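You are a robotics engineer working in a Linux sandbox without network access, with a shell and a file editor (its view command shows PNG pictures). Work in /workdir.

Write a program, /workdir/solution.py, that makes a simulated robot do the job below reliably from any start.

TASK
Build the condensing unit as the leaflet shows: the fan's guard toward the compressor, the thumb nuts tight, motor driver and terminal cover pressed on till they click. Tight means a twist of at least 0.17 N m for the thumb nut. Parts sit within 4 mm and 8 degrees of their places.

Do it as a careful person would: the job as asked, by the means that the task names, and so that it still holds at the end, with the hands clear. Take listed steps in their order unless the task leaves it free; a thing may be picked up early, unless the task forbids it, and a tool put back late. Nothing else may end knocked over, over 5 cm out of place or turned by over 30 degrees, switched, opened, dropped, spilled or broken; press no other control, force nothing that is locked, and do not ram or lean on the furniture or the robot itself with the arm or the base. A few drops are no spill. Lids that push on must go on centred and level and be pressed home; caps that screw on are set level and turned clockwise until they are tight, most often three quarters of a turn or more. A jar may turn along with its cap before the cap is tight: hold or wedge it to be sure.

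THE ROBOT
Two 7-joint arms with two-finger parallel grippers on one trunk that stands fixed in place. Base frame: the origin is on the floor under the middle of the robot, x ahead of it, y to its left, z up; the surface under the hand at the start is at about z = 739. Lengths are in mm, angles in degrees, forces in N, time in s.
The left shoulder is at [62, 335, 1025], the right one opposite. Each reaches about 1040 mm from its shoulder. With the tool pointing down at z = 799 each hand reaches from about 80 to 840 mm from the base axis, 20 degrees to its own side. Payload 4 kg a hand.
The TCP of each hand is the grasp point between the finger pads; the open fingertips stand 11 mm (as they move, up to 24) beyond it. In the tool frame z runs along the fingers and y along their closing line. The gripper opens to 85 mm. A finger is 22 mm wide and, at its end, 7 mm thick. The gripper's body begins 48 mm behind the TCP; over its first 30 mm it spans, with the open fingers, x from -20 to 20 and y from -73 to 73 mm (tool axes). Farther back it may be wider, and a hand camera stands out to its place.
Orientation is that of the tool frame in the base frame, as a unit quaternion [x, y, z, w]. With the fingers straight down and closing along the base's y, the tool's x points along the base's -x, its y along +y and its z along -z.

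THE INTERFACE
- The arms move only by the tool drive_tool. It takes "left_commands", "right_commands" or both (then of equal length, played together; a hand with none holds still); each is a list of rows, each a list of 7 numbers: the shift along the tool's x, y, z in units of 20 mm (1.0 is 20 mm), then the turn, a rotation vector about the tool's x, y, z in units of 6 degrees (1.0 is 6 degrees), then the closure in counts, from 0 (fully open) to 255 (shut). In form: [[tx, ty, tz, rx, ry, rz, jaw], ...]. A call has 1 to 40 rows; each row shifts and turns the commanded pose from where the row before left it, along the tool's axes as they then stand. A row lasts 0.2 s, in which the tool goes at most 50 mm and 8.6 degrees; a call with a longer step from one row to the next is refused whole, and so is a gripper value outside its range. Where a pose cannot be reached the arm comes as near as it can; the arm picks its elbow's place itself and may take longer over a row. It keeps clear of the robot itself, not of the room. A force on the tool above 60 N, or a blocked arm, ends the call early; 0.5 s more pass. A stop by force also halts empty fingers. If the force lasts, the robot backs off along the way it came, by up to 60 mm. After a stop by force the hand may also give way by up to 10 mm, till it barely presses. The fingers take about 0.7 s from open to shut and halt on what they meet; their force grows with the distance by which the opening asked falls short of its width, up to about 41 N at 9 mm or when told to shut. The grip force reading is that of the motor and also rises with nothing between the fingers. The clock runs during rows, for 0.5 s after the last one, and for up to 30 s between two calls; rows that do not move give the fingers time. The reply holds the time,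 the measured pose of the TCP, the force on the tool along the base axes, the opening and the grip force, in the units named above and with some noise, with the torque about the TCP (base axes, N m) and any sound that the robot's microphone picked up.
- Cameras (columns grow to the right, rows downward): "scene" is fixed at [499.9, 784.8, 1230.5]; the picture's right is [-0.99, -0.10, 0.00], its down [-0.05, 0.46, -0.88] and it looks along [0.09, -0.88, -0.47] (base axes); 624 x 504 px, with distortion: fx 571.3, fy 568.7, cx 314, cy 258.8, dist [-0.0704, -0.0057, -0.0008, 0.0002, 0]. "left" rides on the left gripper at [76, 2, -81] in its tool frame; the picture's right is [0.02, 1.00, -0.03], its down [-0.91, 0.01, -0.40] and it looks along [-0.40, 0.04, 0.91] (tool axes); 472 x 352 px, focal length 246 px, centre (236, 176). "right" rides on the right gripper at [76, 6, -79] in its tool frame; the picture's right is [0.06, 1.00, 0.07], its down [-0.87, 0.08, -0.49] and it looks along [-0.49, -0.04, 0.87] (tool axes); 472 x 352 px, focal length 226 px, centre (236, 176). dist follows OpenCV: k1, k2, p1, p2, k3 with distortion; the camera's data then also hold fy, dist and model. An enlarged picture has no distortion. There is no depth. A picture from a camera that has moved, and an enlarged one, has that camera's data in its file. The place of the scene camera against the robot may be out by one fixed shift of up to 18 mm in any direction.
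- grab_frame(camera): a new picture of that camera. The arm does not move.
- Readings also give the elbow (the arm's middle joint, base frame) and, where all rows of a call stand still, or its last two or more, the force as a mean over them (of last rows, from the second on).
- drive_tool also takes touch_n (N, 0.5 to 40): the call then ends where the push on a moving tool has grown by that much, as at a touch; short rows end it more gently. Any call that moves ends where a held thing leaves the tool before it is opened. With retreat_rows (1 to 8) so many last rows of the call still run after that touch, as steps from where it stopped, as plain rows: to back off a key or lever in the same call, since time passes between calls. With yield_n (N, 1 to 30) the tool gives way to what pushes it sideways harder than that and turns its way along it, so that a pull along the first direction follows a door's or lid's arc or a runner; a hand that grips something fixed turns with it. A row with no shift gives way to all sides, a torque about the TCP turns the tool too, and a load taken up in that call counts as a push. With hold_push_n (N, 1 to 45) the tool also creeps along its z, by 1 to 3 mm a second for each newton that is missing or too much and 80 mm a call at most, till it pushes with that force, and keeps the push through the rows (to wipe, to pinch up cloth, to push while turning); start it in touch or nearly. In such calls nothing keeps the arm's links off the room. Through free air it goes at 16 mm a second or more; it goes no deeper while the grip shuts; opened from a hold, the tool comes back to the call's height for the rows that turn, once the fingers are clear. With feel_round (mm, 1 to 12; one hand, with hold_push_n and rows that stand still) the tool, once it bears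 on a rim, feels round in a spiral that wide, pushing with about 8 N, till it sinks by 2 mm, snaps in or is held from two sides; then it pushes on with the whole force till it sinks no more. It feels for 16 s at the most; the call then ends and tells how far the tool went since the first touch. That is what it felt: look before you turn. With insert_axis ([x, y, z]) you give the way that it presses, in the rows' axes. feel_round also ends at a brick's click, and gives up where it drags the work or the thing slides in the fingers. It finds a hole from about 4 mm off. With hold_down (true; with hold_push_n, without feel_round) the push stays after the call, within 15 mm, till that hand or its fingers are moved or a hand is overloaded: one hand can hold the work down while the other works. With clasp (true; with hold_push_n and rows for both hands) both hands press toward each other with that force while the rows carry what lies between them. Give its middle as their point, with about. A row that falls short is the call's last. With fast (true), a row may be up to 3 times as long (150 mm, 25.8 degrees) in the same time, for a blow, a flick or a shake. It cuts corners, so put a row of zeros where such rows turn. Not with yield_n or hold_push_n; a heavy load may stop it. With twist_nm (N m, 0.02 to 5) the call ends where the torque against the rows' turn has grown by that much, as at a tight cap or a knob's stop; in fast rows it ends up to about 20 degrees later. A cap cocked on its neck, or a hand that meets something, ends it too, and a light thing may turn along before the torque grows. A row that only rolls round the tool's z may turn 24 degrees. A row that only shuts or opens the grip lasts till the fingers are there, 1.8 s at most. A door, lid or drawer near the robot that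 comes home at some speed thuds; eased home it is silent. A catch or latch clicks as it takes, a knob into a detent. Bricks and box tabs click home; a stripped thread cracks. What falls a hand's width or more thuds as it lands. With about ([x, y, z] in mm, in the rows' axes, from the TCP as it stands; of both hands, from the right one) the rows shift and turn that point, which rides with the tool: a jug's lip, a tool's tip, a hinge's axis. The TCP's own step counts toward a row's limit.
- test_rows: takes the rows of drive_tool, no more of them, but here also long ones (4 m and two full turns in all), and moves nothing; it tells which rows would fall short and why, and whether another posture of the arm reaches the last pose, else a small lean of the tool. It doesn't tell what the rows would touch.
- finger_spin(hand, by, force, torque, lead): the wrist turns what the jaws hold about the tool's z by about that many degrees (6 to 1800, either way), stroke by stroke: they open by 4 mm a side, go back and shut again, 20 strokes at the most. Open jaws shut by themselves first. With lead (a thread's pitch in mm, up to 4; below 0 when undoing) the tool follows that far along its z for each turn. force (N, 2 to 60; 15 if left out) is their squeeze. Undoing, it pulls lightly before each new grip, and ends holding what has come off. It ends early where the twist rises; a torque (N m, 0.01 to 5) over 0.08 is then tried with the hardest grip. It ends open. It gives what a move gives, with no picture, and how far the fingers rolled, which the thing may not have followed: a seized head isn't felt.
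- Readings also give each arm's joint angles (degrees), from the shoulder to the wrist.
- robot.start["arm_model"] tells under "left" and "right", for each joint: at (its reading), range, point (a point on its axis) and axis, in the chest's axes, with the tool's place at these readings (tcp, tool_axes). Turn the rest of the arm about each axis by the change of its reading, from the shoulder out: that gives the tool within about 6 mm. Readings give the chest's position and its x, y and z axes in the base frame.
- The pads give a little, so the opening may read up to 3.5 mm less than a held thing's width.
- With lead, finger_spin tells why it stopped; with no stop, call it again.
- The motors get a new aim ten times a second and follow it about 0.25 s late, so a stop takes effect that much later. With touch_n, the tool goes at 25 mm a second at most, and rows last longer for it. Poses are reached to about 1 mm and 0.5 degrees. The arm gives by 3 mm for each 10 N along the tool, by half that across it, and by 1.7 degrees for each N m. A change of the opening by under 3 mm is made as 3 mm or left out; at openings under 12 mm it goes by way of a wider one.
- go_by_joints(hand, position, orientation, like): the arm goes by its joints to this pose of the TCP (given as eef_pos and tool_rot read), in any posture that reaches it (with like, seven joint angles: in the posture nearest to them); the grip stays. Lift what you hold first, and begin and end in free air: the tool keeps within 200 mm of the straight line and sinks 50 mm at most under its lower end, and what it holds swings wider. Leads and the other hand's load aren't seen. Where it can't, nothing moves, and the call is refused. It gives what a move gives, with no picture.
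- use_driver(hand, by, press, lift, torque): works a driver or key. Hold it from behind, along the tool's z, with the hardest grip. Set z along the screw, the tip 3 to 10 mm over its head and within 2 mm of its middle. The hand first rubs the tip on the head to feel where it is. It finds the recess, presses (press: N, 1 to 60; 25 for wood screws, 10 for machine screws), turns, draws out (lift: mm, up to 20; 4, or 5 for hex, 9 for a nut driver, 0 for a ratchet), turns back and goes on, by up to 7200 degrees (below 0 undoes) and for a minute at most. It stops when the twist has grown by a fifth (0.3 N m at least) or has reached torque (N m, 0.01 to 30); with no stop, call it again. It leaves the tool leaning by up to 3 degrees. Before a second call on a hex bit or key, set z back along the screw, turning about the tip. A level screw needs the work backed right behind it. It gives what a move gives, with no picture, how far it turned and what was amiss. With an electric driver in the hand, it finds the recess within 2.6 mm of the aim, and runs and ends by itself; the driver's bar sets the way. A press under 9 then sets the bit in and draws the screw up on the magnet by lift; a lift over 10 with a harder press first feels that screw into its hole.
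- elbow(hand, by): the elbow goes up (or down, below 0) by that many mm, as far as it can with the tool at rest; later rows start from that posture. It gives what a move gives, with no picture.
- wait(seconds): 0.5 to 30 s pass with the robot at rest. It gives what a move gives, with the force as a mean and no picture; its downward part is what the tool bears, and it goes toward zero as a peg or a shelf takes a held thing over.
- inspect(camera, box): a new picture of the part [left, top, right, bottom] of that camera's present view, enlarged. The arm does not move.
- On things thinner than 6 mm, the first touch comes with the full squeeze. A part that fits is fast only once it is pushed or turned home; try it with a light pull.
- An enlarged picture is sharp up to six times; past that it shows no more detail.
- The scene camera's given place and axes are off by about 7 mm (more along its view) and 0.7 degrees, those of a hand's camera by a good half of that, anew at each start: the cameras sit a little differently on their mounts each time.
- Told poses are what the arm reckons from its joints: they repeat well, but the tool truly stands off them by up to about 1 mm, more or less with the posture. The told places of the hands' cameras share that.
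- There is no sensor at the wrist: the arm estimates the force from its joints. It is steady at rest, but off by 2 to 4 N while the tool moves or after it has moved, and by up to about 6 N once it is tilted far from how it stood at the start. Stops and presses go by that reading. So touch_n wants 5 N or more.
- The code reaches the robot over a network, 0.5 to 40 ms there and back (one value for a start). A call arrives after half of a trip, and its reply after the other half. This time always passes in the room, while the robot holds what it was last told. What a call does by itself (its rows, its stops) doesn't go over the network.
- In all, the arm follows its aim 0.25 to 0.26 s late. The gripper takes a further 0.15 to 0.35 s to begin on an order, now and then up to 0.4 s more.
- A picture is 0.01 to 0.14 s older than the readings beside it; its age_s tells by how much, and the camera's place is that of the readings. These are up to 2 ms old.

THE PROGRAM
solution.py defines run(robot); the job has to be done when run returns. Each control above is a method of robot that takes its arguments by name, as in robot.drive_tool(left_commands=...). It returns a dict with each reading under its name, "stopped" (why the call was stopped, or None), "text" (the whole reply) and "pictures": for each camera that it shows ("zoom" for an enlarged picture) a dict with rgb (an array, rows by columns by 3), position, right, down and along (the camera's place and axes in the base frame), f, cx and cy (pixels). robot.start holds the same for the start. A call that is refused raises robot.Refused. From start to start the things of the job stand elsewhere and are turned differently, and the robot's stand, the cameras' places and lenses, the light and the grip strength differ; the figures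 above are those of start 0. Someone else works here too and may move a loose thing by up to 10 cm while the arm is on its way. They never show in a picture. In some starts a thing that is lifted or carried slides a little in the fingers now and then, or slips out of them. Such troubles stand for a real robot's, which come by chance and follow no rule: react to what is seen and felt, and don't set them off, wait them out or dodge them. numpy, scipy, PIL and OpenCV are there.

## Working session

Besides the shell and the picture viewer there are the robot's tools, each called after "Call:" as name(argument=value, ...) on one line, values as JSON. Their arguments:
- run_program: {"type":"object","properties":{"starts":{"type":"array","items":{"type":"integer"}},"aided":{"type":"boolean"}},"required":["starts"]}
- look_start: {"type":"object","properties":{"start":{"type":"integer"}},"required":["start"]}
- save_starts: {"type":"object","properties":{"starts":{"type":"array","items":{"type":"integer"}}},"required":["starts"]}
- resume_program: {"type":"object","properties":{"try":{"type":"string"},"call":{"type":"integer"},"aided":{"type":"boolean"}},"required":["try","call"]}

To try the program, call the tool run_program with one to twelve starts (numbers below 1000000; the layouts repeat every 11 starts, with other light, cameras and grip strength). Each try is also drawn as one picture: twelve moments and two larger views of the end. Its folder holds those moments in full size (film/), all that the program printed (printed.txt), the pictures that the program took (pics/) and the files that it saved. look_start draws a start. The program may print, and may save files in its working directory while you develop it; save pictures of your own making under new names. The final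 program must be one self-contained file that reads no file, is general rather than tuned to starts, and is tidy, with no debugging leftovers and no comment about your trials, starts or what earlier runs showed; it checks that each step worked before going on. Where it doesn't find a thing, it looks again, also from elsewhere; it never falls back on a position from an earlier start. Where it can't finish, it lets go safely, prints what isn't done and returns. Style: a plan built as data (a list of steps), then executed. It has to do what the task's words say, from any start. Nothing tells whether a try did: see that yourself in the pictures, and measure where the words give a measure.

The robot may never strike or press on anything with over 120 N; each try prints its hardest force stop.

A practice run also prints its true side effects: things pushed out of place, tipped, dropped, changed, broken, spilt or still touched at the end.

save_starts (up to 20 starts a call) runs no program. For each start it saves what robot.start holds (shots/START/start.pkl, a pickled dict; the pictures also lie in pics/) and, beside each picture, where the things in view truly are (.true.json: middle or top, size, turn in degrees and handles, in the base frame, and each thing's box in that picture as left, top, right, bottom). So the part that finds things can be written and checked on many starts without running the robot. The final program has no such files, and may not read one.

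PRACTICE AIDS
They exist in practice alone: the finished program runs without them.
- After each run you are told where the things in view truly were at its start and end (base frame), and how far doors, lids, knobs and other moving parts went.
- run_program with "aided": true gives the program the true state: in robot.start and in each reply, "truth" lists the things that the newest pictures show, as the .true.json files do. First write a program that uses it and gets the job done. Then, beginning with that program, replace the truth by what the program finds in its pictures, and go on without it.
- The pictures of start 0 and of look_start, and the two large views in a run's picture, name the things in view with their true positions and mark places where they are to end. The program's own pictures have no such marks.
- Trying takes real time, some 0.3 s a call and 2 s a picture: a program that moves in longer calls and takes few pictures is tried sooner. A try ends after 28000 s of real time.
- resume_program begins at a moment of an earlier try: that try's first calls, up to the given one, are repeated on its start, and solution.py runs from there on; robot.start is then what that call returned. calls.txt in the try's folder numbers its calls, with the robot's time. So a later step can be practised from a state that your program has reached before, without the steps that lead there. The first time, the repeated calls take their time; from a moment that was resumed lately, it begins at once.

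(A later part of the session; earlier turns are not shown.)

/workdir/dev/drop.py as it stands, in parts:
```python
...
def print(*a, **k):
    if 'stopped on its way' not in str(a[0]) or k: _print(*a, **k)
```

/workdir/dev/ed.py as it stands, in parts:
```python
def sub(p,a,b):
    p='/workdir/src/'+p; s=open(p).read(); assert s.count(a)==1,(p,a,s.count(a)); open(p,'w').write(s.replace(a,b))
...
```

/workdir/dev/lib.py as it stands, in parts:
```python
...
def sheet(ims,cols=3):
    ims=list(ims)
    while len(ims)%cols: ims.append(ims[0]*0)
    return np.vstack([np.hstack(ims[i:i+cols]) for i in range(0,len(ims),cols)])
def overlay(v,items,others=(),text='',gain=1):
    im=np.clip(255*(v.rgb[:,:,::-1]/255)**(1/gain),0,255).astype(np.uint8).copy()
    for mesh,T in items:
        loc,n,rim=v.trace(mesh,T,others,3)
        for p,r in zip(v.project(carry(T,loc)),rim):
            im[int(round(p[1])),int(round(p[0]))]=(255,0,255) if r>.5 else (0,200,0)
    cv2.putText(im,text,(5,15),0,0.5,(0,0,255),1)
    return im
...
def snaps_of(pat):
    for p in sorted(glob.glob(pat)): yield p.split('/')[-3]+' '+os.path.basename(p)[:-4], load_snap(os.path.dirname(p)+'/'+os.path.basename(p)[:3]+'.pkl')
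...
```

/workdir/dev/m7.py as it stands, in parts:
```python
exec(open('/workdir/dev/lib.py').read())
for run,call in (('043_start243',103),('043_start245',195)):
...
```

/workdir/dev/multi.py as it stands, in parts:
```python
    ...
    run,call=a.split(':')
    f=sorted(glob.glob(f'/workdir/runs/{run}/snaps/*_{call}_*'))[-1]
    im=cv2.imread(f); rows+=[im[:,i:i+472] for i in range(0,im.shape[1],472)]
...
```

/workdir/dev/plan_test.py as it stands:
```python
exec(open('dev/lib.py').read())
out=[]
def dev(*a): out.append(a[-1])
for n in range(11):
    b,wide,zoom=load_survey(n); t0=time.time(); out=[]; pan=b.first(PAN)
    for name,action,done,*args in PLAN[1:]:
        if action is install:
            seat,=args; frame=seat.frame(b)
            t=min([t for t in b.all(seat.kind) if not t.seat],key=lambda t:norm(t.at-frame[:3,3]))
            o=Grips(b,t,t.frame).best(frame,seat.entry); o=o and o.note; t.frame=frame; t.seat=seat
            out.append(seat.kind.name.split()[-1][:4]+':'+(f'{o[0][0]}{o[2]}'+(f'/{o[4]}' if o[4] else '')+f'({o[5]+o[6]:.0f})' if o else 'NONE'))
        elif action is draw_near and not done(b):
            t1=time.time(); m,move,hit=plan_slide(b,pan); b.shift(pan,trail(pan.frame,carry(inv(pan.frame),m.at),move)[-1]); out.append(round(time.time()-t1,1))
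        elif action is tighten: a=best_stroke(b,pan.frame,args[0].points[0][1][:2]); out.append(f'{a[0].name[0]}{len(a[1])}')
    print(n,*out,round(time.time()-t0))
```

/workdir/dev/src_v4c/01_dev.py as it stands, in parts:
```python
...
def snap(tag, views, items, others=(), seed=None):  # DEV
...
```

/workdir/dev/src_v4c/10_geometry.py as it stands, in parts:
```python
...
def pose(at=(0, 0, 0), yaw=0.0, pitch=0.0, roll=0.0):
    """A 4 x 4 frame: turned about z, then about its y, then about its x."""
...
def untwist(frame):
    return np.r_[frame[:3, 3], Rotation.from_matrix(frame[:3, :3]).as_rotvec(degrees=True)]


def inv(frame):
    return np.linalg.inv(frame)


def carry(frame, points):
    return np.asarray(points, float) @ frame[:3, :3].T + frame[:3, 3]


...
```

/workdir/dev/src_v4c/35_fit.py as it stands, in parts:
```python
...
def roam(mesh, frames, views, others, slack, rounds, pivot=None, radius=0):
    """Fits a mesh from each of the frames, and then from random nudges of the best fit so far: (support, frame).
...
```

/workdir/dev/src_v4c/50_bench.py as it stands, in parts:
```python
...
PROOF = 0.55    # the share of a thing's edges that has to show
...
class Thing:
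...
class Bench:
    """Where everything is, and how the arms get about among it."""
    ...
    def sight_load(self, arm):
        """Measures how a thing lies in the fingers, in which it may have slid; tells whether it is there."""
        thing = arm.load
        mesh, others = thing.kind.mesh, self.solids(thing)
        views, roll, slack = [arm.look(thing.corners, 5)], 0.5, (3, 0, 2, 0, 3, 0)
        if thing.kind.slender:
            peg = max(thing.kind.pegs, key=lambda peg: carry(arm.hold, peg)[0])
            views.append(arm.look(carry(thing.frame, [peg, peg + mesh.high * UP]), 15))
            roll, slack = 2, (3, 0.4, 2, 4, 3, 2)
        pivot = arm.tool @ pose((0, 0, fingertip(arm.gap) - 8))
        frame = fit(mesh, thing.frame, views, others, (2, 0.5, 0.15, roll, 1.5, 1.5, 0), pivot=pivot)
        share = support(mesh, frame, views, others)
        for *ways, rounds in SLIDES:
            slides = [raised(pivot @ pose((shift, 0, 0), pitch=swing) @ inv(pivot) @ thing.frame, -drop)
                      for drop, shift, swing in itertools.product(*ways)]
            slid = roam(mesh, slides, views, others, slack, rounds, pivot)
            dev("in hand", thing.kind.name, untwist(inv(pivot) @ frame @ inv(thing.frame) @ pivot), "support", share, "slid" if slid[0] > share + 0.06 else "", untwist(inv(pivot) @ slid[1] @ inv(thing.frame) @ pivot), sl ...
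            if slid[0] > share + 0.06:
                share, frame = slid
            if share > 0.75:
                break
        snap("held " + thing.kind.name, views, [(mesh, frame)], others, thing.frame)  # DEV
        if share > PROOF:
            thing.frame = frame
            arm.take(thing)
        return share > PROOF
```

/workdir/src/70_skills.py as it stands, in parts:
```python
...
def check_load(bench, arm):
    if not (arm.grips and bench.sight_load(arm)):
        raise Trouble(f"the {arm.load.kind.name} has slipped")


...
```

View /workdir/view/s.png

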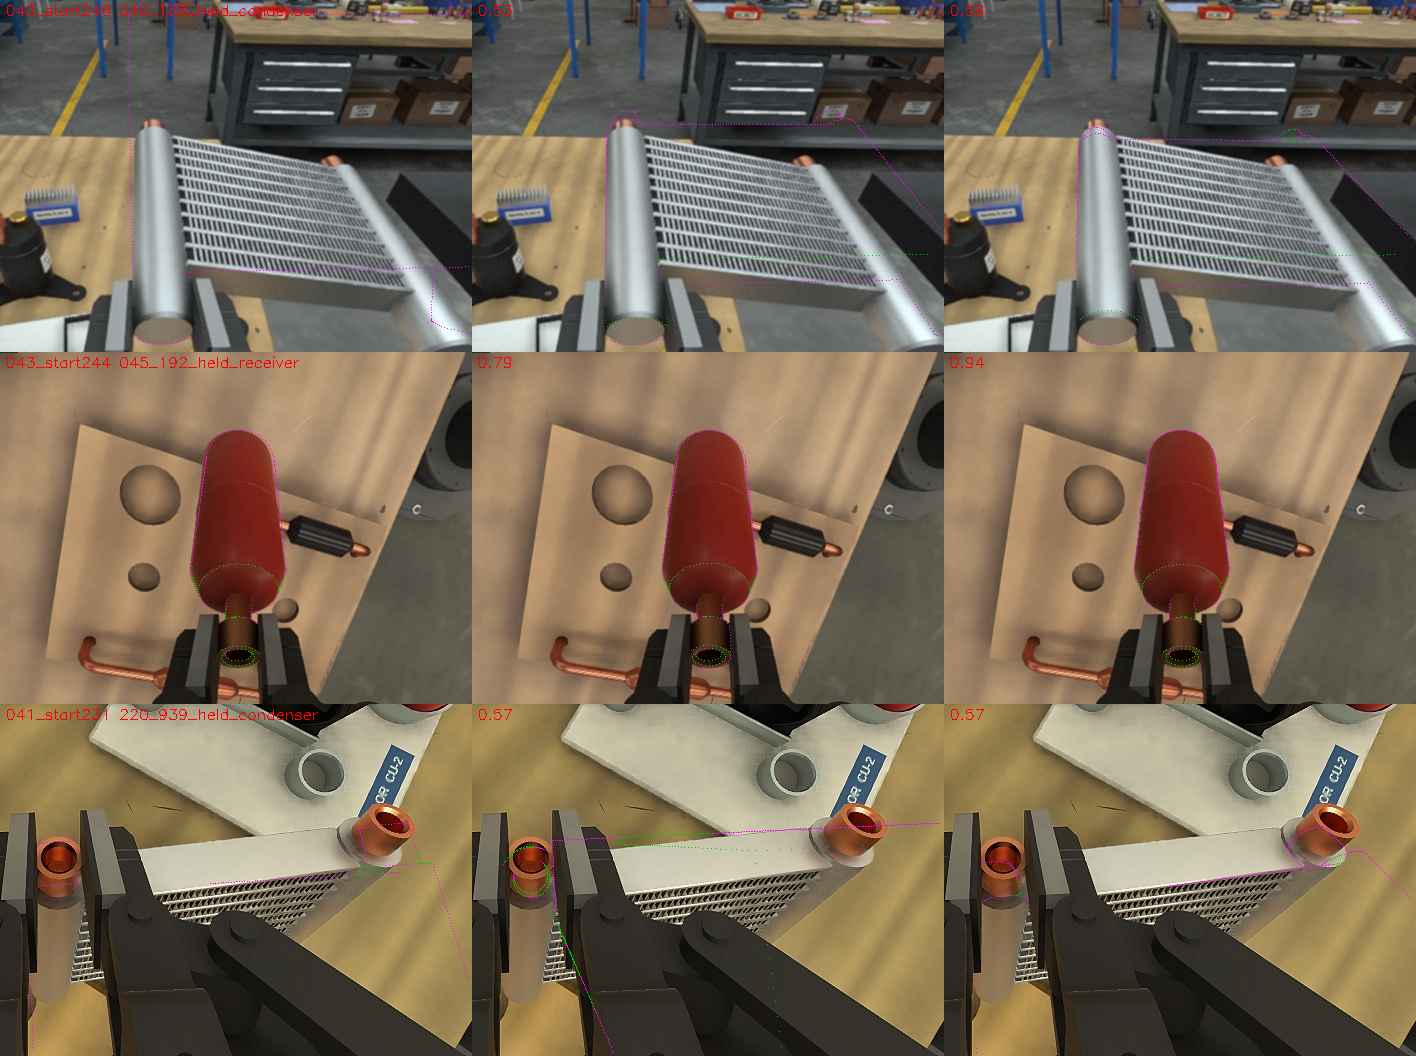

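```bash
cd /workdir && grep -n "def turned" -A4 src/10_geometry.py; cat > /tmp/e.py <<'E'
exec(open('/workdir/dev/ed.py').read())
sub('50_bench.py','''        snap("held " ''','''        if share < PROOF:   # it may also have rolled about its own axis
            pinch = carry(inv(thing.frame), pivot[:3, 3])
            rolls = [thing.frame @ pose(pinch, yaw) @ pose(-pinch) for yaw in range(-32, 33, 8)]
            slides = [pivot @ pose(pitch=swing) @ inv(pivot) @ roll for swing in range(-90, 90, 5) for roll in rolls]
            slid = roam(mesh, slides, views, others, (4, 1, 4, 4, 4, 4), 60, pivot)
            dev("in hand, rolled", slid[0], untwist(inv(pivot) @ slid[1] @ inv(thing.frame) @ pivot))  # DEV
            share, frame = slid if slid[0] > 0.7 else (share, frame)
        snap("held " ''')
E
python3 /tmp/e.py; cat > dev/m8.py <<'E'
exec(open('/workdir/dev/lib.py').read())
from types import SimpleNamespace as NS
def dev(*a):
    if a[0]=='in hand, rolled': print(name,*a)
ims=[]
pats=[]
for f in sorted(glob.glob('/workdir/runs/04[13]*/dev.txt')+glob.glob('/workdir/runs/03[238]*/dev.txt')):
    L=open(f).read().split('\n')
    for a,c in zip(L,L[1:]):
        if 'in hand' in a and 'has slipped' in c: pats.append(os.path.dirname(f)+'/snaps/*_'+a[1:a.index(']')]+'_held*png')
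for pat in pats:
  for name,(kind,T,seed_,views,others,tool,gap) in snaps_of(pat):
    it=iter(views); t=Thing(kind,seed_); arm=NS(load=t,look=lambda *a:next(it),tool=tool,gap=gap,hold=inv(tool)@seed_,take=lambda t:0)
    ok=Bench.sight_load(NS(solids=lambda *a:others),arm); ims.append(overlay(views[0],[(kind.mesh,t.frame)],others,name[9:22]+str(ok)))
cv2.imwrite('/workdir/view/s.png',cv2.resize(sheet(ims,5),None,fx=.6,fy=.6,interpolation=cv2.INTER_AREA))
E
python3 dev/m8.py
```

```text
50:def turned(frame, yaw, about=(0, 0, 0)):
51-    """The frame, turned about the vertical through one of its points."""
52-    pivot = carry(frame, about)
53-    return pose(pivot, yaw) @ pose(-pivot) @ frame
54-
033_start205 052_198_held_thumb_nut in hand, rolled 0.0 [  0.     0.    -0.    -1.41 -87.49  35.43]
041_start232 088_395_held_compressor in hand, rolled 0.7984607799801077 [-0.13 -0.14 -0.06  3.03 -6.5   1.3 ]
041_start232 227_1014_held_receiver in hand, rolled 0.5656527634695476 [ -1.01  -0.34  -1.8   -0.45   0.82 -32.57]
043_start244 045_192_held_receiver in hand, rolled 0.9415442123561819 [  3.74  -0.82  -2.18 -10.57 -47.04 -12.57]
043_start246 040_183_held_condenser in hand, rolled 0.7324131189537196 [  3.68  -0.15  -0.76   7.75 -41.26   9.74]
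```

View /workdir/view/s.png

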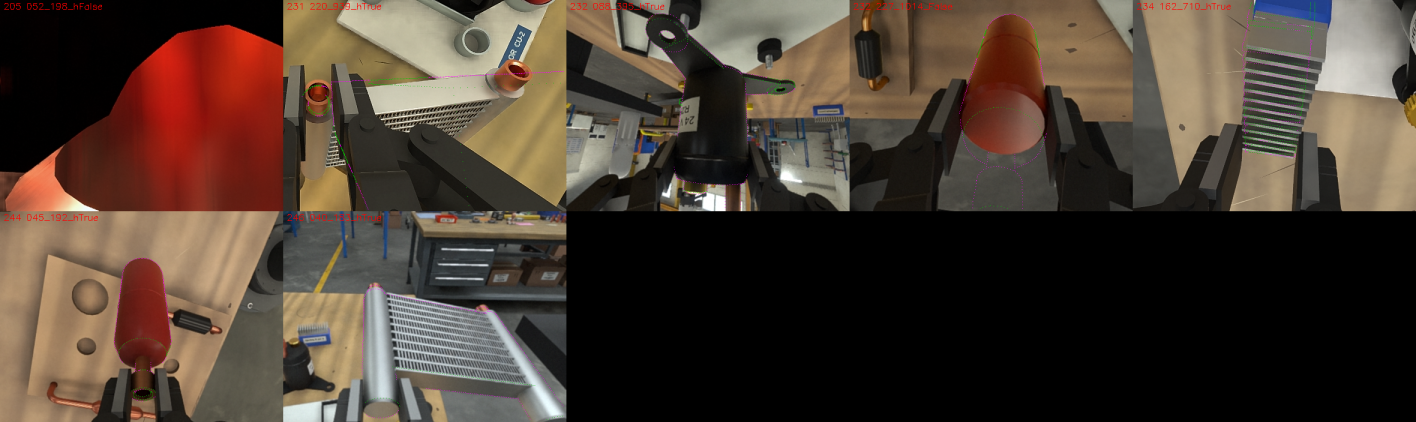

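```bash
cd /workdir && sed -i 's/if share < PROOF:   # it may also/if share < 0.63:    # it may also/' src/50_bench.py && grep -n "it may also" src/50_bench.py && python3 dev/plan_test.py 2>&1 | cut -c1-200 | tail -3; dev/build.sh
```

```text
188:        if share < 0.63:    # it may also have rolled about its own axis
8 moun:r18(3) moun:r6(1) moun:r0(1) ((-90, -15, 0), array([47., 72., 12.]), -15.098509628514591, []) 1.0 comp:r0(1) nut:r0(1) nut:r6(1) nut:r0(1) r52 l52 r71 driv:r0(4) cove:r0(4) fan:l12(2) rece:l0(0
9 moun:l0(0) moun:l0(0) moun:l0(0) comp:l12(2) nut:l-6(1) nut:l0(0) nut:l6(1) l18 l54 l58 driv:l-24(10) cove:l0(4) fan:l0(0) rece:l0(0) cond:l0(8) pipe:l0(1) pipe:l0(1) 5
10 moun:r6(1) moun:r0(0) moun:r0(0) ((-20, 0, 0), array([ 47., -36.,  12.]), -1.2010134149933407, []) 0.7 comp:r12(2) nut:r0(4) nut:r0(1) nut:r0(1) r18 r50 r71 driv:r0(2) cove:r0(3) fan:l30(4) rece:l1
2298 solution.py
```

Call:
run_program(starts=[250,251,252,253,254,255,256,257,258,259,260,261], aided=true)

```text
start 250: the simulator could not run this start; take another

start 251: the simulator could not run this start; take another

start 252: the simulator could not run this start; take another

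start 253: the simulator could not run this start; take another

start 254: the simulator could not run this start; take another

start 255: the simulator could not run this start; take another

start 256: the simulator could not run this start; take another

start 257: the simulator could not run this start; take another

start 258: the simulator could not run this start; take another

start 259: the simulator could not run this start; take another

start 260: the simulator could not run this start; take another

start 261: the simulator could not run this start; take another
```

```bash
cd /workdir; ls -d runs/04[4-9]* 2>/dev/null | head -3; ls -la runs/044_start250 2>/dev/null | head; df -h /workdir /tmp | cat; free -m; du -sh runs shots dev 2>/dev/null; ps aux --sort=-rss | head -5 | cut -c1-150
```

```text
runs/044_start250
runs/044_start251
runs/044_start252
total 1264
drwxr-xr-x   6 agent agent   4096 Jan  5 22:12 .
drwxr-xr-x 147 agent agent   4096 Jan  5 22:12 ..
drwxr-xr-x   2 agent agent  32768 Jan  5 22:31 .link
-rw-r--r--   1 agent agent  16617 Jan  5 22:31 dev.txt
-rw-r--r--   1 agent agent  62694 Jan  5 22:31 log.txt
drwxr-xr-x   2 agent agent  12288 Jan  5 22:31 pics
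-rw-r--r--   1 agent agent    132 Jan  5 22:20 printed.txt
drwxr-xr-x   2 agent agent  12288 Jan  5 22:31 snaps
-rw-r--r--   1 agent agent 116853 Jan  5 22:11 solution.py
Filesystem      Size  Used Avail Use% Mounted on
/dev/vda        252G   16G   66G  19% /
/dev/vda        252G   16G   66G  19% /
               total        used        free      shared  buff/cache   available
Mem:            3984         443        2740          13        1096        3541
Swap:              0           0           0
14G	runs
256M	shots
1.9M	dev
USER       PID %CPU %MEM    VSZ   RSS TTY      STAT START   TIME COMMAND
root         1  0.4  0.3  68564 15116 ?        S<Ll Jan04   8:08 /process_api --firecracker-init --addr 0.0.0.0:2024 --max-ws-buffer-size 32768 --bloc
agent      448  0.0  0.1   6260  5324 ?        Ss   Jan04   0:01 bash /dev/fd/3
agent    18615  0.0  0.1   7112  4232 ?        R    22:33   0:00 ps aux --sort=-rss
```

```bash
cd /workdir && for d in runs/044*; do echo $(basename $d) $(stat -c %y $d/log.txt | cut -c12-19) $(grep "==" $d/dev.txt | tail -1) "|" $(tail -1 $d/log.txt | cut -c1-40) "|" $(cat $d/printed.txt | cut -c14-110 | tr '\n' ' '); done
```

```text
044_start250 22:31:36 [470] == tighten thumb nut 3 1176 | 480 drive_tool {'right_commands': 1} 130 | 'set mount 1': the right arm was stopped on its way. 'set thumb nut 2': the thumb nut is not in its seat.
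044_start251 22:31:40 [392] == tighten thumb nut 2 992 | 462 drive_tool {'left_commands': 1} 1247 | 'set thumb nut 1': the left arm was stopped on its way. 'set thumb nut 2': the fingers did not get hold of the thumb nut.
044_start252 22:31:40 [331] == tighten thumb nut 2 1076 | 368 drive_tool {'right_commands': 1} 114 | 'set thumb nut 1': the right arm was stopped on its way.
044_start253 22:31:40 [454] == set the motor driver 1162 | 465 inspect {'camera': 'right', 'box': [ |
044_start254 22:31:28 [383] == tighten thumb nut 3 1035 | 448 drive_tool {'left_commands': 1} 1255 |
044_start255 22:31:41 [457] == press the motor driver home 1239 | 457 inspect {'camera': 'right', 'box': [ |
044_start256 22:31:40 [463] == set the motor driver 1210 | 463 drive_tool {'right_commands': 2} 126 | 'set thumb nut 2': the base pan is not where it was.
044_start257 22:31:40 [315] == tighten thumb nut 2 1063 | 364 drive_tool {'right_commands': 1} 114 |
044_start258 22:31:37 [420] == tighten thumb nut 3 1107 | 449 drive_tool {'right_commands': 1} 117 | 'set mount 1': the fingers did not get hold of the mount.
044_start259 22:31:38 [500] == set the condenser 1207 | 500 inspect {'camera': 'left', 'box': [1 | 'press the motor driver home': it found no way there; nothing moved.
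044_start260 22:31:34 [304] == tighten thumb nut 2 1014 | 371 drive_tool {'left_commands': 1} 1228 |
044_start261 22:31:30 [386] == tighten thumb nut 3 1098 | 432 drive_tool {'right_commands': 1} 118 | 'set mount 3': the right arm was stopped on its way.
```

```bash
cd /workdir && f(){ sed -E 's/ +/ /g; s/\[ /[/g; s/([0-9]\.[0-9][0-9])[0-9]+( |\]|,)/\1\2/g' | cut -c1-190; }; grep -B5 -A4 "TROUBLE" runs/044_start256/dev.txt | f; echo; grep -B4 -A6 "TROUBLE" runs/044_start259/dev.txt | f; echo; grep -B7 -A8 "TROUBLE the thumb nut is not in" runs/044_start250/dev.txt | f
```

```text
[180] gripped 0.4 38.0 [0.25 -0.03 -0.34 0. -0. 0.03] [-0.8 -0.2 2.6]
[182] in hand thumb nut [-0.2 -0.09 0.04 -0.08 1.27 0. ] support 0.89 [-0.8 -0. 0.7 -0. 0.71 0. ] 0.93
[184] in hand thumb nut [0.04 -0.12 0.04 -0.1 -0.12 -0.06] support 0.94 [0.34 0.02 -0.33 -0. 0. 0. ] 0.92
[184] hold [-0.73 -0.23 0.42 -0.18 1.15 -0.09] 0.42
[185] sight base pan [649.95 143.5 746.76] -84.63 moved [1.15 0.69 -0. 0. 0. 0.42] support 0.55
[185] TROUBLE the base pan is not where it was
[185] == trouble 365
[189] down [0.58 0.87 0.83] [-1.5 1. 4.5]
[193] sight base pan [650. 144.34 746.76] -84.81 moved [0.31 0.81 -0. -0. -0. 0.23] support 0.8
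[196] sight terminal cover [691.52 -196.15 746.76] 0.11 moved [-0.2 0. 0. -0. 0. 0.02] support 0.94

[426] down stopped in row 5 (right hand): the force on the tool changed [0.07 0.04 1.18] [-0.6 1.2 2. ]
[429] sight motor driver [587.05 -177.16 754.3 ] -107.78 moved [0.2 0.43 0. 0. -0. -0.34] support 0.96
[429] == press the motor driver home 1102
[429] wound right [44.1, 51.0, 54.9, 80.5, -42.5, 70.5, 87.2] [[16.15 41.9 -0. 79.25 -0.21 59.03 56.29]]
[431] TROUBLE it found no way there; nothing moved
[431] == trouble 1106
[433] sight base pan [693.44 -93.25 742.28] -107.54 moved [0.41 0.69 -0. 0. -0. -0.1 ] support 0.73
[435] sight terminal cover [474.89 -413.16 742.28] 0.08 moved [-0.24 -0.2 0. -0. 0. -0.04] support 0.94
[435] == press the motor driver home 1112
[435] wound right [74.7, 24.3, 112.8, 123.6, -58.5, 41.9, 59.0] [[-10.94 -1.71 0. 121.95 1.08 21.85 -1.09]]
[438] grip motor driver ('right', 0, 6, 6, 0.0, 1.6, 3.1)

[229] gripped -1.21 34.3 [0.27 0.34 -0.29 0.02 0.18 0.11] [-3.3 0.4 2.2]
[231] in hand thumb nut [0.99 0.54 0.06 -0.05 2.64 0.09] support 0.86 [-2.06 0. 3.97 0. 0.09 -0. ] 0.83
[233] in hand thumb nut [-0.51 0.28 0.01 -0.01 -0.06 -0.05] support 0.84 slid [-2.04 0. 1.87 0. -1.89 0. ] 0.91
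[233] hold [-1.53 0.18 2.26 -0.07 0.57 -0.02] 0.88
[234] sight base pan [663.19 16.89 734.38] -112.45 moved [-0.38 -0.9 -0. 0. 0. 0.05] support 0.86
[236] down [0.3 0.05 0.6 ] [-2.5 -1.4 3.6]
[239] sight thumb nut [634.22 -107.65 771.81] -0.49 moved [5.93 4.57 -0. 0. -0. -0.49] support 0.45
[239] TROUBLE the thumb nut is not in its seat
[239] == trouble 499
[242] sight base pan [663.88 16.06 734.38] -112.59 moved [0.5 0.96 0. 0. -0. -0.14] support 0.72
[245] sight thumb nut [546.81 -301.11 734.38] -0.13 moved [-0.02 -0.25 0. 0. -0. -0.05] support 0.93
[247] sight thumb nut [622.57 -115.37 771.81] -0.17 moved [-5.71 -3.15 0. -0. 0. -0.17] support 0.55
[248] sight thumb nut [708.09 -50.84 771.81] -1.16 moved [-1.81 -0.12 0. -0. 0. 0.05] support 0.88
[254] work out thumb nut 0.93 0.93 0.86 -1.84 178.37
[254] examine thumb nut [628.28 -112.21 779.39] -> thumb nut [602.3 -135.8 742.25] tilt 178.37 bottom 0.0 support 0.93
[254] == set thumb nut 2 548
```

```bash
cd /workdir && ls dev src && df -h . | tail -1 && du -sh runs && cat dev/build.sh && wc -l src/* && free -g
```

```text
dev:
C0.pkl
aim.py
audit.py
ba.pkl
ba.py
base.py
build.sh
cal0.py
cal_018_0.pkl
cal_018_1.pkl
cal_018_10.pkl
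cal_018_2.pkl
cal_018_3.pkl
cal_018_4.pkl
cal_018_5.pkl
cal_018_6.pkl
cal_018_7.pkl
cal_018_8.pkl
cal_018_9.pkl
drop.py
ed.py
ev.sh
ex2.py
ex_cases.pkl
ex_class.py
ex_last.txt
ex_test.py
exlib.py
final_v1.py
final_v2.py
final_v3.py
final_v4.py
h.py
h2.py
handlook.py
held_new.pkl
held_old.pkl
held_test.py
leaves.py
lg.py
lib.py
m1.py
m2.py
m3.py
m4.py
m5.py
m6.py
m7.py
m8.py
mosaic.py
multi.py
new1.py
new2.py
notight.py
nut_test.py
p1.py
pics.py
plan_test.py
pmodels.py
reset.py
route_test.py
search_test.py
seed.py
sheet.py
side_test.py
slide_test.py
snaps.py
src_v1
src_v4b
src_v4c
st.py
state.py
state11.py
survey.py
t.py
t2.py
t3.py
top.py
topple.py
tr.py
upto.py
x1.py
x2.py
x3.py
x4.py
x5.py
x_cal.py
y1.py
y2.py
y3.py
y4.py
y5.py
y6.py
y7.py
y8.py
z1.py

src:
00_head.py
01_dev.py
10_geometry.py
20_models.py
30_view.py
35_fit.py
37_colour.py
40_arm.py
50_bench.py
55_search.py
60_grips.py
70_skills.py
80_plan.py
/dev/vda        252G   16G   66G  19% /
14G	runs
#!/bin/bash
# build.sh [final] [extra file]
cd /workdir
if [ "$1" = final ]; then cat src/*.py | grep -v '# DEV$' > solution.py; else cat src/*.py $1 > solution.py; fi
python3 -m py_compile solution.py && wc -l solution.py
    24 src/00_head.py
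    42 src/01_dev.py
   185 src/10_geometry.py
   225 src/20_models.py
   112 src/30_view.py
   113 src/35_fit.py
   171 src/37_colour.py
   234 src/40_arm.py
   199 src/50_bench.py
   305 src/55_search.py
   119 src/60_grips.py
   475 src/70_skills.py
    94 src/80_plan.py
  2298 total
               total        used        free      shared  buff/cache   available
Mem:               3           0           3           0           0           3
Swap:              0           0           0
```

```bash
cd /workdir && cat src/70_skills.py
```

```text
# ---------------------------------------------------------------- taking and letting go

def withdraw(arm):
    """Lets go and draws the hand back to where it sees what it held."""
    arm.load = None
    arm.set_opening(max(arm.opening, arm.gap + 10))
    arm.move(backed(arm.tool, 25), lookout(arm.tool, 25), pace=15, rest=2)


def reach_for(bench, thing, grip):
    """Brings the open hand over a thing, and measures it from there."""
    grip.arm.opening = WIDE
    dev("grip", thing.kind.name, grip.note)  # DEV
    bench.travel(grip.arm, lookout(thing.frame @ grip.take, 20))
    if not bench.sight(grip.arm, thing):
        thing.astray = not thing.seat
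        raise Trouble(f"the {thing.kind.name} is not where it was")


def grasp(bench, thing, grip):
    """Goes down round a thing and shuts the fingers on it."""
    reach_for(bench, thing, grip)
    arm, tool, width = grip.arm, thing.frame @ grip.take, grip.handle.width * bench.scale
    arm.opening = grip.opening
    arm.move(backed(tool, 25), rest=2)
    for _ in range(2):
        if norm((arm.tool - tool)[:3, 3]) > 2:
            arm.move(tool, touch_n=8)
    if norm((arm.tool - tool)[:3, 3]) < 2.5:
        arm.set_opening(width - grip.handle.squeeze)
        dev("gripped", arm.gap - width, arm.reply[arm.name + "_finger_force"], untwist(inv(tool) @ arm.tool), arm.force)  # DEV
        if abs(arm.gap - width) < 4.5 and arm.grips:
            return
    withdraw(arm)
    thing.astray = not thing.seat
    raise Trouble(f"the fingers did not get hold of the {thing.kind.name}")


def check_load(bench, arm):
    if not (arm.grips and bench.sight_load(arm)):
        raise Trouble(f"the {arm.load.kind.name} has slipped")


def pick(bench, thing, grip):
    grasp(bench, thing, grip)
    arm, clear = grip.arm, thing.at[2] + 20
    arm.take(thing)
    arm.move(raised(arm.tool, grip.handle.lift), pace=10, rest=2)
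    for _ in range(5 if thing.kind.weight else 0):
        if thing.at[2] < clear and not arm.reply["stopped"]:    # too heavy this far out
            dev("heavy", thing.at[2] - clear + 20)  # DEV
            arm.move(pose(25 * unit((arm.shoulder - thing.at) * (1, 1, 0))) @ arm.tool, pace=10, rest=2)
    check_load(bench, arm)


def lower(arm, aim):
    """Goes down to the aim, or until the load is stopped; gives how far it stays above the aim."""
    for force, past in ((7, 2), (10, 3)):
        if arm.tool[2, 3] - aim[2, 3] > 1.5 and arm.grips:
            arm.move(raised(aim, -past), pace=4, touch_n=force)
            dev("  down", (arm.reply["stopped"] or "")[:60], arm.tool[:3, 3] - aim[:3, 3], arm.force)  # DEV
    return arm.tool[2, 3] - aim[2, 3]


def lay(arm, frame):
    """Lowers the load to a frame on the bench that it is over, and lets go."""
    aim = raised(frame @ inv(arm.hold), -1)
    arm.move(raised(aim, arm.tool[2, 3] - aim[2, 3]), pace=20)
    lower(arm, aim)
    thing = arm.load
    withdraw(arm)
    thing.frame = frame


# ---------------------------------------------------------------- parts that lie badly

PASSED = {LIQUID_PIPE: 0, DISCHARGE_PIPE: 0, CONDENSER: 90}     # righted from hand to hand, held out at this turn


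def anywhere(frame):
    return 0.0


def any_grip(bench, thing, frame):
    """A function that gives the best grip by any handle from this frame to another."""
    return Grips(bench, thing, frame, range(len(thing.kind.handles))).best


def plan_move(bench, thing, grip_for, aims, count=6):
    """A grip that brings a part to a free spot; or None.

    Each aim is a way to rest, and a function that tells what it costs to go on from such a frame.
    """
    for rest, cost_from in aims:
        stance = thing.kind.stance(bench.scale, *rest)
        for spot in bench.free_spots(thing, stance)[:count]:
            frames = [pose(spot, yaw) @ stance for yaw in np.arange(0, thing.kind.period_in(stance) or 1, 30)]
            cost, grip = min(((grip.cost + cost_from(grip.end), grip) for grip in map(grip_for, frames) if grip),
                             key=itemgetter(0), default=(np.inf, None))
            if np.isfinite(cost):
                return grip
    return None


def move_part(bench, thing, aims, count=6):
    """Moves a part to a free spot, for the first of the aims that can be met."""
    t0 = time.time()  # DEV
    grip = plan_move(bench, thing, any_grip(bench, thing, thing.frame), aims, count)
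    dev("plan move", time.time() - t0, grip and (grip.end[:3, 3], round(tilt_of(grip.end))))  # DEV
    if not grip:
        raise Trouble(f"the hands can't move the {thing.kind.name} as it lies")
    arm = grip.arm
    pick(bench, thing, grip)
    if grip.has_slid and not (grip := plan_move(bench, thing, partial(keep_grip, bench, arm), aims, count)):
        raise Trouble(f"the {thing.kind.name} hangs badly in the fingers")
    bench.travel(arm, raised(grip.end @ grip.turn @ inv(arm.hold), 25))
    check_load(bench, arm)
    lay(arm, grip.end @ grip.turn)
    if not bench.sight(arm, thing):
        raise Trouble(f"the {thing.kind.name} did not stay where it was set down")


def free_hands(bench):
    """Sets down what a hand still holds: on a free spot, or else right where it is."""
    for arm in bench.arms:
        thing = arm.load
        if thing:
            arm.rest()
            aims = [(rest, anywhere) for rest in (*thing.kind.rests, UPRIGHT)]
            grip = arm.grips and plan_move(bench, thing, partial(keep_grip, bench, arm), aims)
            with suppress(Trouble):
                if grip:
                    bench.travel(arm, raised(grip.end @ grip.turn @ inv(arm.hold), 35))
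                    lay(arm, grip.end @ grip.turn)
            if arm.load and arm.grips:
                lay(arm, raised(thing.frame, bench.level - thing.kind.bottom(thing.frame)))
            arm.load, thing.astray = None, True


def plan_hand_over(bench, thing, start, seat):
    """The grip with which one hand takes a part up, so that the other can take it to its seat; or None."""
    grips, held_out = [], sized(pose(yaw=PASSED[thing.kind]), bench.scale)
    for (giver, taker), yaw in itertools.product(itertools.permutations(bench.arms), (0, -25, 25)):
        meeting = pose((560, 0, bench.level + MEETING), yaw, roll=45 * giver.side) @ held_out
        if taking := Grips(bench, thing, meeting, arms=[taker]).best(seat.frame(bench), seat.entry):
            tool = meeting @ taking.take
            hand = [carry(stage, hand_points(gap, 10))
                    for stage, gap in ((tool, 40), (lookout(tool, 20), 85), (lookout(tool, 70), 85))]
            if giving := Grips(bench, thing, start, [1], [giver]).best(meeting, -10, hand):
                grips.append(replace(giving, cost=giving.cost + taking.cost, then=taking))
    return min(grips, key=lambda grip: grip.cost, default=None)


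def hand_over(bench, thing, giving):
    giver, taker = giving.arm, giving.then.arm
    pick(bench, thing, giving)
    bench.travel(giver, giving.end @ giving.turn @ inv(giver.hold))
    check_load(bench, giver)
    thing.frame = thing.frame @ inv(giving.turn)
    giver.take(thing)
    bench.travel(taker, backed(thing.frame @ giving.then.take, 200))
    grasp(bench, thing, giving.then)
    taker.take(thing)
    giver.load = None
    giver.set_opening(giver.gap + 12)
    giver.move(backed(giver.tool, 25), backed(giver.tool, 200), pace=20)
    check_load(bench, taker)


def fetch(bench, thing, seat):
    """Gets a part into a hand that can seat it, first moving it or standing it up if need be; gives the grip."""
    def direct(frame):
        upright = min(tilt_of(frame @ turn) for turn in kind.turns) < (50 if kind in PASSED else 20)
        return upright and Grips(bench, thing, frame).best(seat.frame(bench), seat.entry)

    def onward(frame):
        if kind in PASSED:
            return plan_hand_over(bench, thing, frame, seat)
        return plan_move(bench, thing, any_grip(bench, thing, frame), [(UPRIGHT, partial(cost, direct))], 2)

    def cost(way, frame):
        grip = way(frame)
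        return grip.cost if grip else np.inf

    kind = thing.kind
    aims = [(rest, partial(cost, direct if rest == UPRIGHT else onward)) for rest in kind.rests if rest != UPSIDE_DOWN]
    for _ in range(4):
        if grip := direct(thing.frame):
            pick(bench, thing, grip)
            return grip
        if grip := kind in PASSED and onward(thing.frame):
            hand_over(bench, thing, grip)
            return grip.then
        move_part(bench, thing, aims + [(rest, anywhere) for rest in kind.rests])
    raise Trouble(f"the {kind.name} does not come to hand")


# ---------------------------------------------------------------- seating

# How far beside the measured place a part is tried, if it does not go in.
FEELING = (0, 0), (0, 0), (1.3, 0), (-1.3, 0), (0, 1.3), (0, -1.3), (1.8, 1.8), (-1.8, -1.8), (1.8, -1.8), (-1.8, 1.8)


@dataclass(eq=False)
class Seat:
    """A part's place in the unit."""
    kind: Kind
    entry: float    # how far the part goes into it
    points: list    # for each of the part's pegs: the kind of part that bears it, and where

    def frame(self, bench):
        """The frame that brings the part's pegs to the points, as they were last seen."""
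        points = np.array([carry(bench.first(host).frame, point) for host, point in self.points])
        pegs = np.array(self.kind.pegs, float)
        here, there = ((p - p.mean(0)) @ (1, 1j, 0) for p in (pegs, points))
        yaw = np.degrees(np.angle(np.vdot(here, there)))
        return sized(pose(points.mean(0), yaw), bench.scale) @ pose(-pegs.mean(0))

    def holds(self, bench, thing):
        marks = [*self.kind.pegs, self.kind.mesh.high * UP]
        wanted = carry(self.frame(bench), marks)
        return any(np.abs(carry(thing.frame @ turn, marks) - wanted).max() < 3.5 for turn in self.kind.turns)

    def part(self, bench):
        return next((thing for thing in bench.things if thing.seat is self), None)


def ease(arm, *tools):
    """A short move with a load."""
    if not (arm.move(*tools, pace=20, rest=2) and arm.grips):
        raise Trouble(f"the {arm.load.kind.name} has slipped or met something")


def bring_over(bench, grip, seat):
    """Carries the load over its seat; gives the grip that the hand has on it there."""
    arm, end, entry = grip.arm, seat.frame(bench), seat.entry * bench.scale
    for _ in range(3):
        if grip.has_slid and not (grip := keep_grip(bench, arm, end, entry)):
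            break
        bench.travel(arm, lookout(end @ grip.turn @ inv(arm.hold), entry + 8))
        check_load(bench, arm)
        dev("hold", untwist(arm.hold @ grip.take), grip.cost)  # DEV
        if not grip.has_slid:
            return grip
    raise Trouble(f"the {arm.load.kind.name} hangs badly in the fingers")


def put(bench, grip, seat):
    """Carries the load over its seat, measures both once more, lowers it by touch and lets go."""
    arm, thing, entry = grip.arm, grip.arm.load, seat.entry * bench.scale

    def goal(rise=0.0):
        return raised(seat.frame(bench) @ grip.turn @ inv(arm.hold), rise)

    for aside in FEELING:
        grip = bring_over(bench, grip, seat)
        above = lookout(goal(), entry + 8)
        for kind, point in dict(seat.points).items():
            host = bench.first(kind)
            if kind is not PAN:
                ease(arm, arm.clear_view(above, carry(host.frame, point) + entry * UP))
            if not bench.sight(arm, host):
                raise Trouble(f"the {kind.name} is not where it was")
        if apart(arm.tool, above) > 18:
            ease(arm, above)
        if thing.kind.slender:
            ease(arm, goal(entry + 12))
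            check_load(bench, arm)
        aim = pose((*aside, 0)) @ goal()
        ease(arm, raised(aim, entry + 8))
        if lower(arm, aim) < min(0.75 * entry, 3) and arm.grips:
            withdraw(arm)
            thing.frame = seat.frame(bench)
            return
        arm.move(raised(aim, entry + 8), pace=4)
        ease(arm, above)
    raise Trouble(f"the {thing.kind.name} does not go into its seat")


def install(bench, seat):
    """Takes a loose part and sets it in the seat."""
    loose, place = [thing for thing in bench.all(seat.kind) if not thing.seat], seat.frame(bench)[:3, 3]
    if not loose:
        raise Trouble(f"no {seat.kind.name} was found")
    thing = min(loose, key=lambda thing: norm(thing.at - place))
    if not (seat.kind is NUT and seat.holds(bench, thing)):     # a nut that is on its stud may have caught the thread
        grip = fetch(bench, thing, seat)
        grip.arm.clicked = False
        put(bench, grip, seat)
        thing.fast = grip.arm.clicked and seat.kind in (DRIVER, COVER)
        if not (thing.fast or bench.sight(grip.arm, thing) and seat.holds(bench, thing)):
            raise Trouble(f"the {seat.kind.name} is not in its seat")
    thing.seat = seat


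def press_home(bench, seat):
    """Presses on a seated part with the shut fingertips until it clicks."""
    thing = seat.part(bench)
    grip = Grips(bench, thing, thing.frame).best(thing.frame, 25)
    if not grip:
        raise Trouble(f"the {seat.kind.name} is out of reach")
    reach_for(bench, thing, grip)
    arm = grip.arm
    arm.set_opening(0)
    tips = carry(arm.tool, pads_mesh(0).quads.reshape(-1, 3))
    tip = tips[tips[:, 2] < tips[:, 2].min() + 0.5].mean(0)
    touch = pose(carry(thing.frame, seat.kind.mesh.high * UP) - tip) @ arm.tool
    arm.move(raised(touch, 12), raised(touch, 4), pace=15)
    arm.clicked = False
    for preload, force in ((0, 25), (0, 40), (6, 40)):
        if preload:
            arm.move(raised(touch, -preload), pace=3)
        arm.move(raised(touch, -50), pace=3, touch_n=force)
        dev("  press", force, arm.clicked, (arm.reply["stopped"] or "")[:60], arm.tool[:3, 3] - touch[:3, 3], arm.force)  # DEV
        arm.move(raised(touch, 4), pace=5)
        if arm.clicked:
            break
    arm.move(raised(touch, 25), pace=15)
    thing.fast = arm.clicked
    if not thing.fast:
        raise Trouble(f"the {seat.kind.name} did not click")


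# ---------------------------------------------------------------- the thumb nuts

PAN_SPREAD = 125    # how far from its middle the pan's friction acts
BOUT = 240          # how far a nut is turned between two looks at it


def longest_run(holds, good):
    """The longest unbroken row of good holds."""
    numbers = np.flatnonzero(good)
    return holds[max(np.split(numbers, np.flatnonzero(np.diff(numbers) > 1) + 1), key=len)]


@lru_cache(maxsize=None)
def free_stroke(x, y, scale):
    """Tool frames on the nut at x, y of the pan, a degree apart, in which the hand keeps clear of the compressor."""
    body = carry(COMPRESSOR_SEAT, COMPRESSOR.points) - (x, y, 32)
    body, handle = body[body[:, 2] > 8] * scale, NUT.handles[0]
    bearings = heading((x, y) - COMPRESSOR_SEAT[:2, 3]) - np.arange(-40, 41)
    holds = np.array([raised(grip_on(handle, scale, bearing, 0), 2) for bearing in bearings])
    return longest_run(holds, [hand_clearance(hold, handle.width * scale + 8, body) > 3.5 for hold in holds])[:71]


def best_stroke(bench, pan, stud, spare=0.0):
    """The arm that can roll farthest round a stud, and its tool frames on a nut at the origin."""
    holds, place = pose(yaw=heading(pan[:, 0])) @ free_stroke(*stud, bench.scale), carry(pan, (*stud, 35))
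    strokes = []
    for arm in sorted(bench.arms, key=lambda arm: norm(arm.shoulder - place)):
        tools = pose(place + spare * unit((place - arm.shoulder) * (1, 1, 0))) @ holds
        strokes.append((arm, longest_run(holds, np.isfinite(arm.strain(tools)))))
    return max(strokes, key=lambda stroke: len(stroke[1]))


def can_turn_nuts(bench, pan, angle, spare):
    """Whether each stud's free stroke, or that angle of it, can be made with so much reach to spare."""
    return all(len(best_stroke(bench, pan, stud, spare)[1]) >= min(len(free_stroke(*stud, bench.scale)), angle)
               for stud in STUDS)


def swept(points, way, margin):
    """Whether the pan comes near the points in any of these frames."""
    return any((np.abs(carry(inv(frame), points[::4])[:, :2]) < PAN.mesh.high[:2] + margin).all(1).any()
               for frame in way)


def trail(frame, hitch, move):
    """The frames that the pan goes through when it is drawn by one of its points, round which it can swing."""
    way = [frame]
    for step in [np.divide(move, 6)] * 6:
        lever = carry(way[-1], hitch) - way[-1][:3, 3]
        swing = np.degrees(np.cross(lever, step)[2] / (lever @ lever + PAN_SPREAD ** 2))
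        way.append(pose(step) @ turned(way[-1], swing, hitch))
    return way[1:]


def plan_slide(bench, pan):
    """The least slide that brings the studs within reach: by which mount and how far, and the parts in its way."""
    moves = sorted(((x, y, 0) for x in range(-200, 101, 10) for y in range(-195, 196, 15)), key=norm)
    loose = [thing for thing in bench.things if thing is not pan and not thing.seat]
    least, best = np.inf, None
    for move, mount in itertools.product(moves, bench.all(MOUNT)):
        way = trail(pan.frame, carry(inv(pan.frame), mount.at), move)
        if norm(move) < least and can_turn_nuts(bench, way[-1], 40, 18):
            hit = [thing for thing in loose if swept(thing.points, way, 8)]
            cost = norm(move) + sum(np.inf if thing.kind in (BOARD, *BOARDED) else 100 + 20 * thing.kind.weight
                                    for thing in hit)
            if cost < least:
                least, best = cost, (mount, move, hit)
                note = move, np.round(carry(inv(pan.frame), mount.at)), heading(way[-1][:, 0]) - heading(pan.frame[:, 0]), [thing.kind.name for thing in hit]  # DEV
    if not best:
        raise Trouble("there is no room to draw the pan within reach")
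    dev("draw near", note)  # DEV
    return best


def draw_near(bench):
    """Slides the pan over the bench by a mount, so that a hand can stand upright over each stud."""
    pan = bench.first(PAN)
    mount, move, hit = plan_slide(bench, pan)
    hitch = carry(inv(pan.frame), mount.at)
    for thing in hit:
        def aside(frame, points=thing.kind.points):
            return np.inf if swept(carry(frame, points), trail(pan.frame, hitch, move), 30) else 0.0
        move_part(bench, thing, [(UPRIGHT, aside)], 30)
    arm = bench.nearer_arm(mount.at + move)
    grip = Grips(bench, mount, mount.frame, arms=[arm]).best(mount.frame)
    if not grip:
        raise Trouble("the base pan is out of reach")
    grasp(bench, mount, grip)
    start = arm.tool
    arm.move(pose(move) @ start, pace=6)
    bench.shift(pan, trail(pan.frame, hitch, (arm.tool - start)[:3, 3] * (1, 1, 0))[-1])
    dev("  dragged", arm.reply["stopped"], arm.force)  # DEV
    withdraw(arm)
    if not bench.sight(bench.overlook(pan.at), pan, 30, 25):
        raise Trouble("the base pan did not follow the hand")


def sight_nut(bench, arm, nut, holds):
    """Measures a nut on its stud, with the open hand round it in each of the holds."""
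    views = []
    for hold in holds:
        if not arm.move(pose(nut.at) @ hold, pace=10, rest=2):
            raise Trouble("the hand was stopped at the thumb nut")
        views.append(arm.look(nut.corners, 4))
    frames = [raised(nut.frame, rise) for rise in (2, 0, -2)]
    share, frame = roam(NUT.mesh, frames, views, bench.solids(nut), (2, 2, 2, 0, 0, 0), 3)
    snap("turn", views, [(NUT.mesh, frame)], bench.solids(nut), nut.frame)  # DEV
    dev("  nut", frame[:3, 3] - nut.at, share, truly(bench, frame))  # DEV
    if share < PROOF:
        raise Trouble("the thumb nut is not seen on its stud")
    nut.frame = frame


def turn_nut(arm, width, angle):
    """A bout of clockwise strokes with the hardest grip; tells whether they all ran through."""
    third = np.r_[0, 0, 0, 0, 0, angle / 3]
    arm.opening = width - 12
    rows = [arm.row(), *[arm.row(third)] * 3]
    arm.opening = width + 8
    rows += [arm.row(), *[arm.row(-third)] * 3]
    return arm.drive((rows * int(np.ceil(BOUT / angle)))[:-3], twist_nm=1.2)


def tighten(bench, seat):
    """Turns a nut down stroke by stroke, until it is on its foot and the hardest grip only slips round it."""
    nut, pan = seat.part(bench), bench.first(PAN)
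    foot = carry(pan.frame @ COMPRESSOR_SEAT, (0, 0, 4))[2]
    arm, holds = best_stroke(bench, pan.frame, seat.points[0][1][:2])
    if len(holds) < 10:
        raise Trouble("the thumb nut is out of reach")
    width = NUT.handles[0].width * bench.scale
    arm.opening = width + 8
    bench.travel(arm, pose(nut.at + 30 * UP) @ holds[-1])
    if not bench.sight(arm, nut):
        raise Trouble("the thumb nut is not on its stud")
    heights = []
    while len(heights) < 30 and len(holds) > 9:
        sight_nut(bench, arm, nut, holds[[-1, 0]])
        heights.append(nut.at[2] - foot)
        dev("  tighten", arm.name, len(holds) - 1, heights[-1])  # DEV
        if len(heights) > 4 and heights[-5] - 1 < heights[-1] < 1.5:
            nut.fast = True
            arm.move(raised(arm.tool, 30), pace=15)
            return
        arm.move(pose(nut.at) @ holds[0])
        if not turn_nut(arm, width, len(holds) - 1):    # the hand met something, so it goes on with shorter strokes
            heights.pop()
            holds = holds[1:-len(holds) // 4]
            arm.rest()
    raise Trouble("the thumb nut does not come tight")
```

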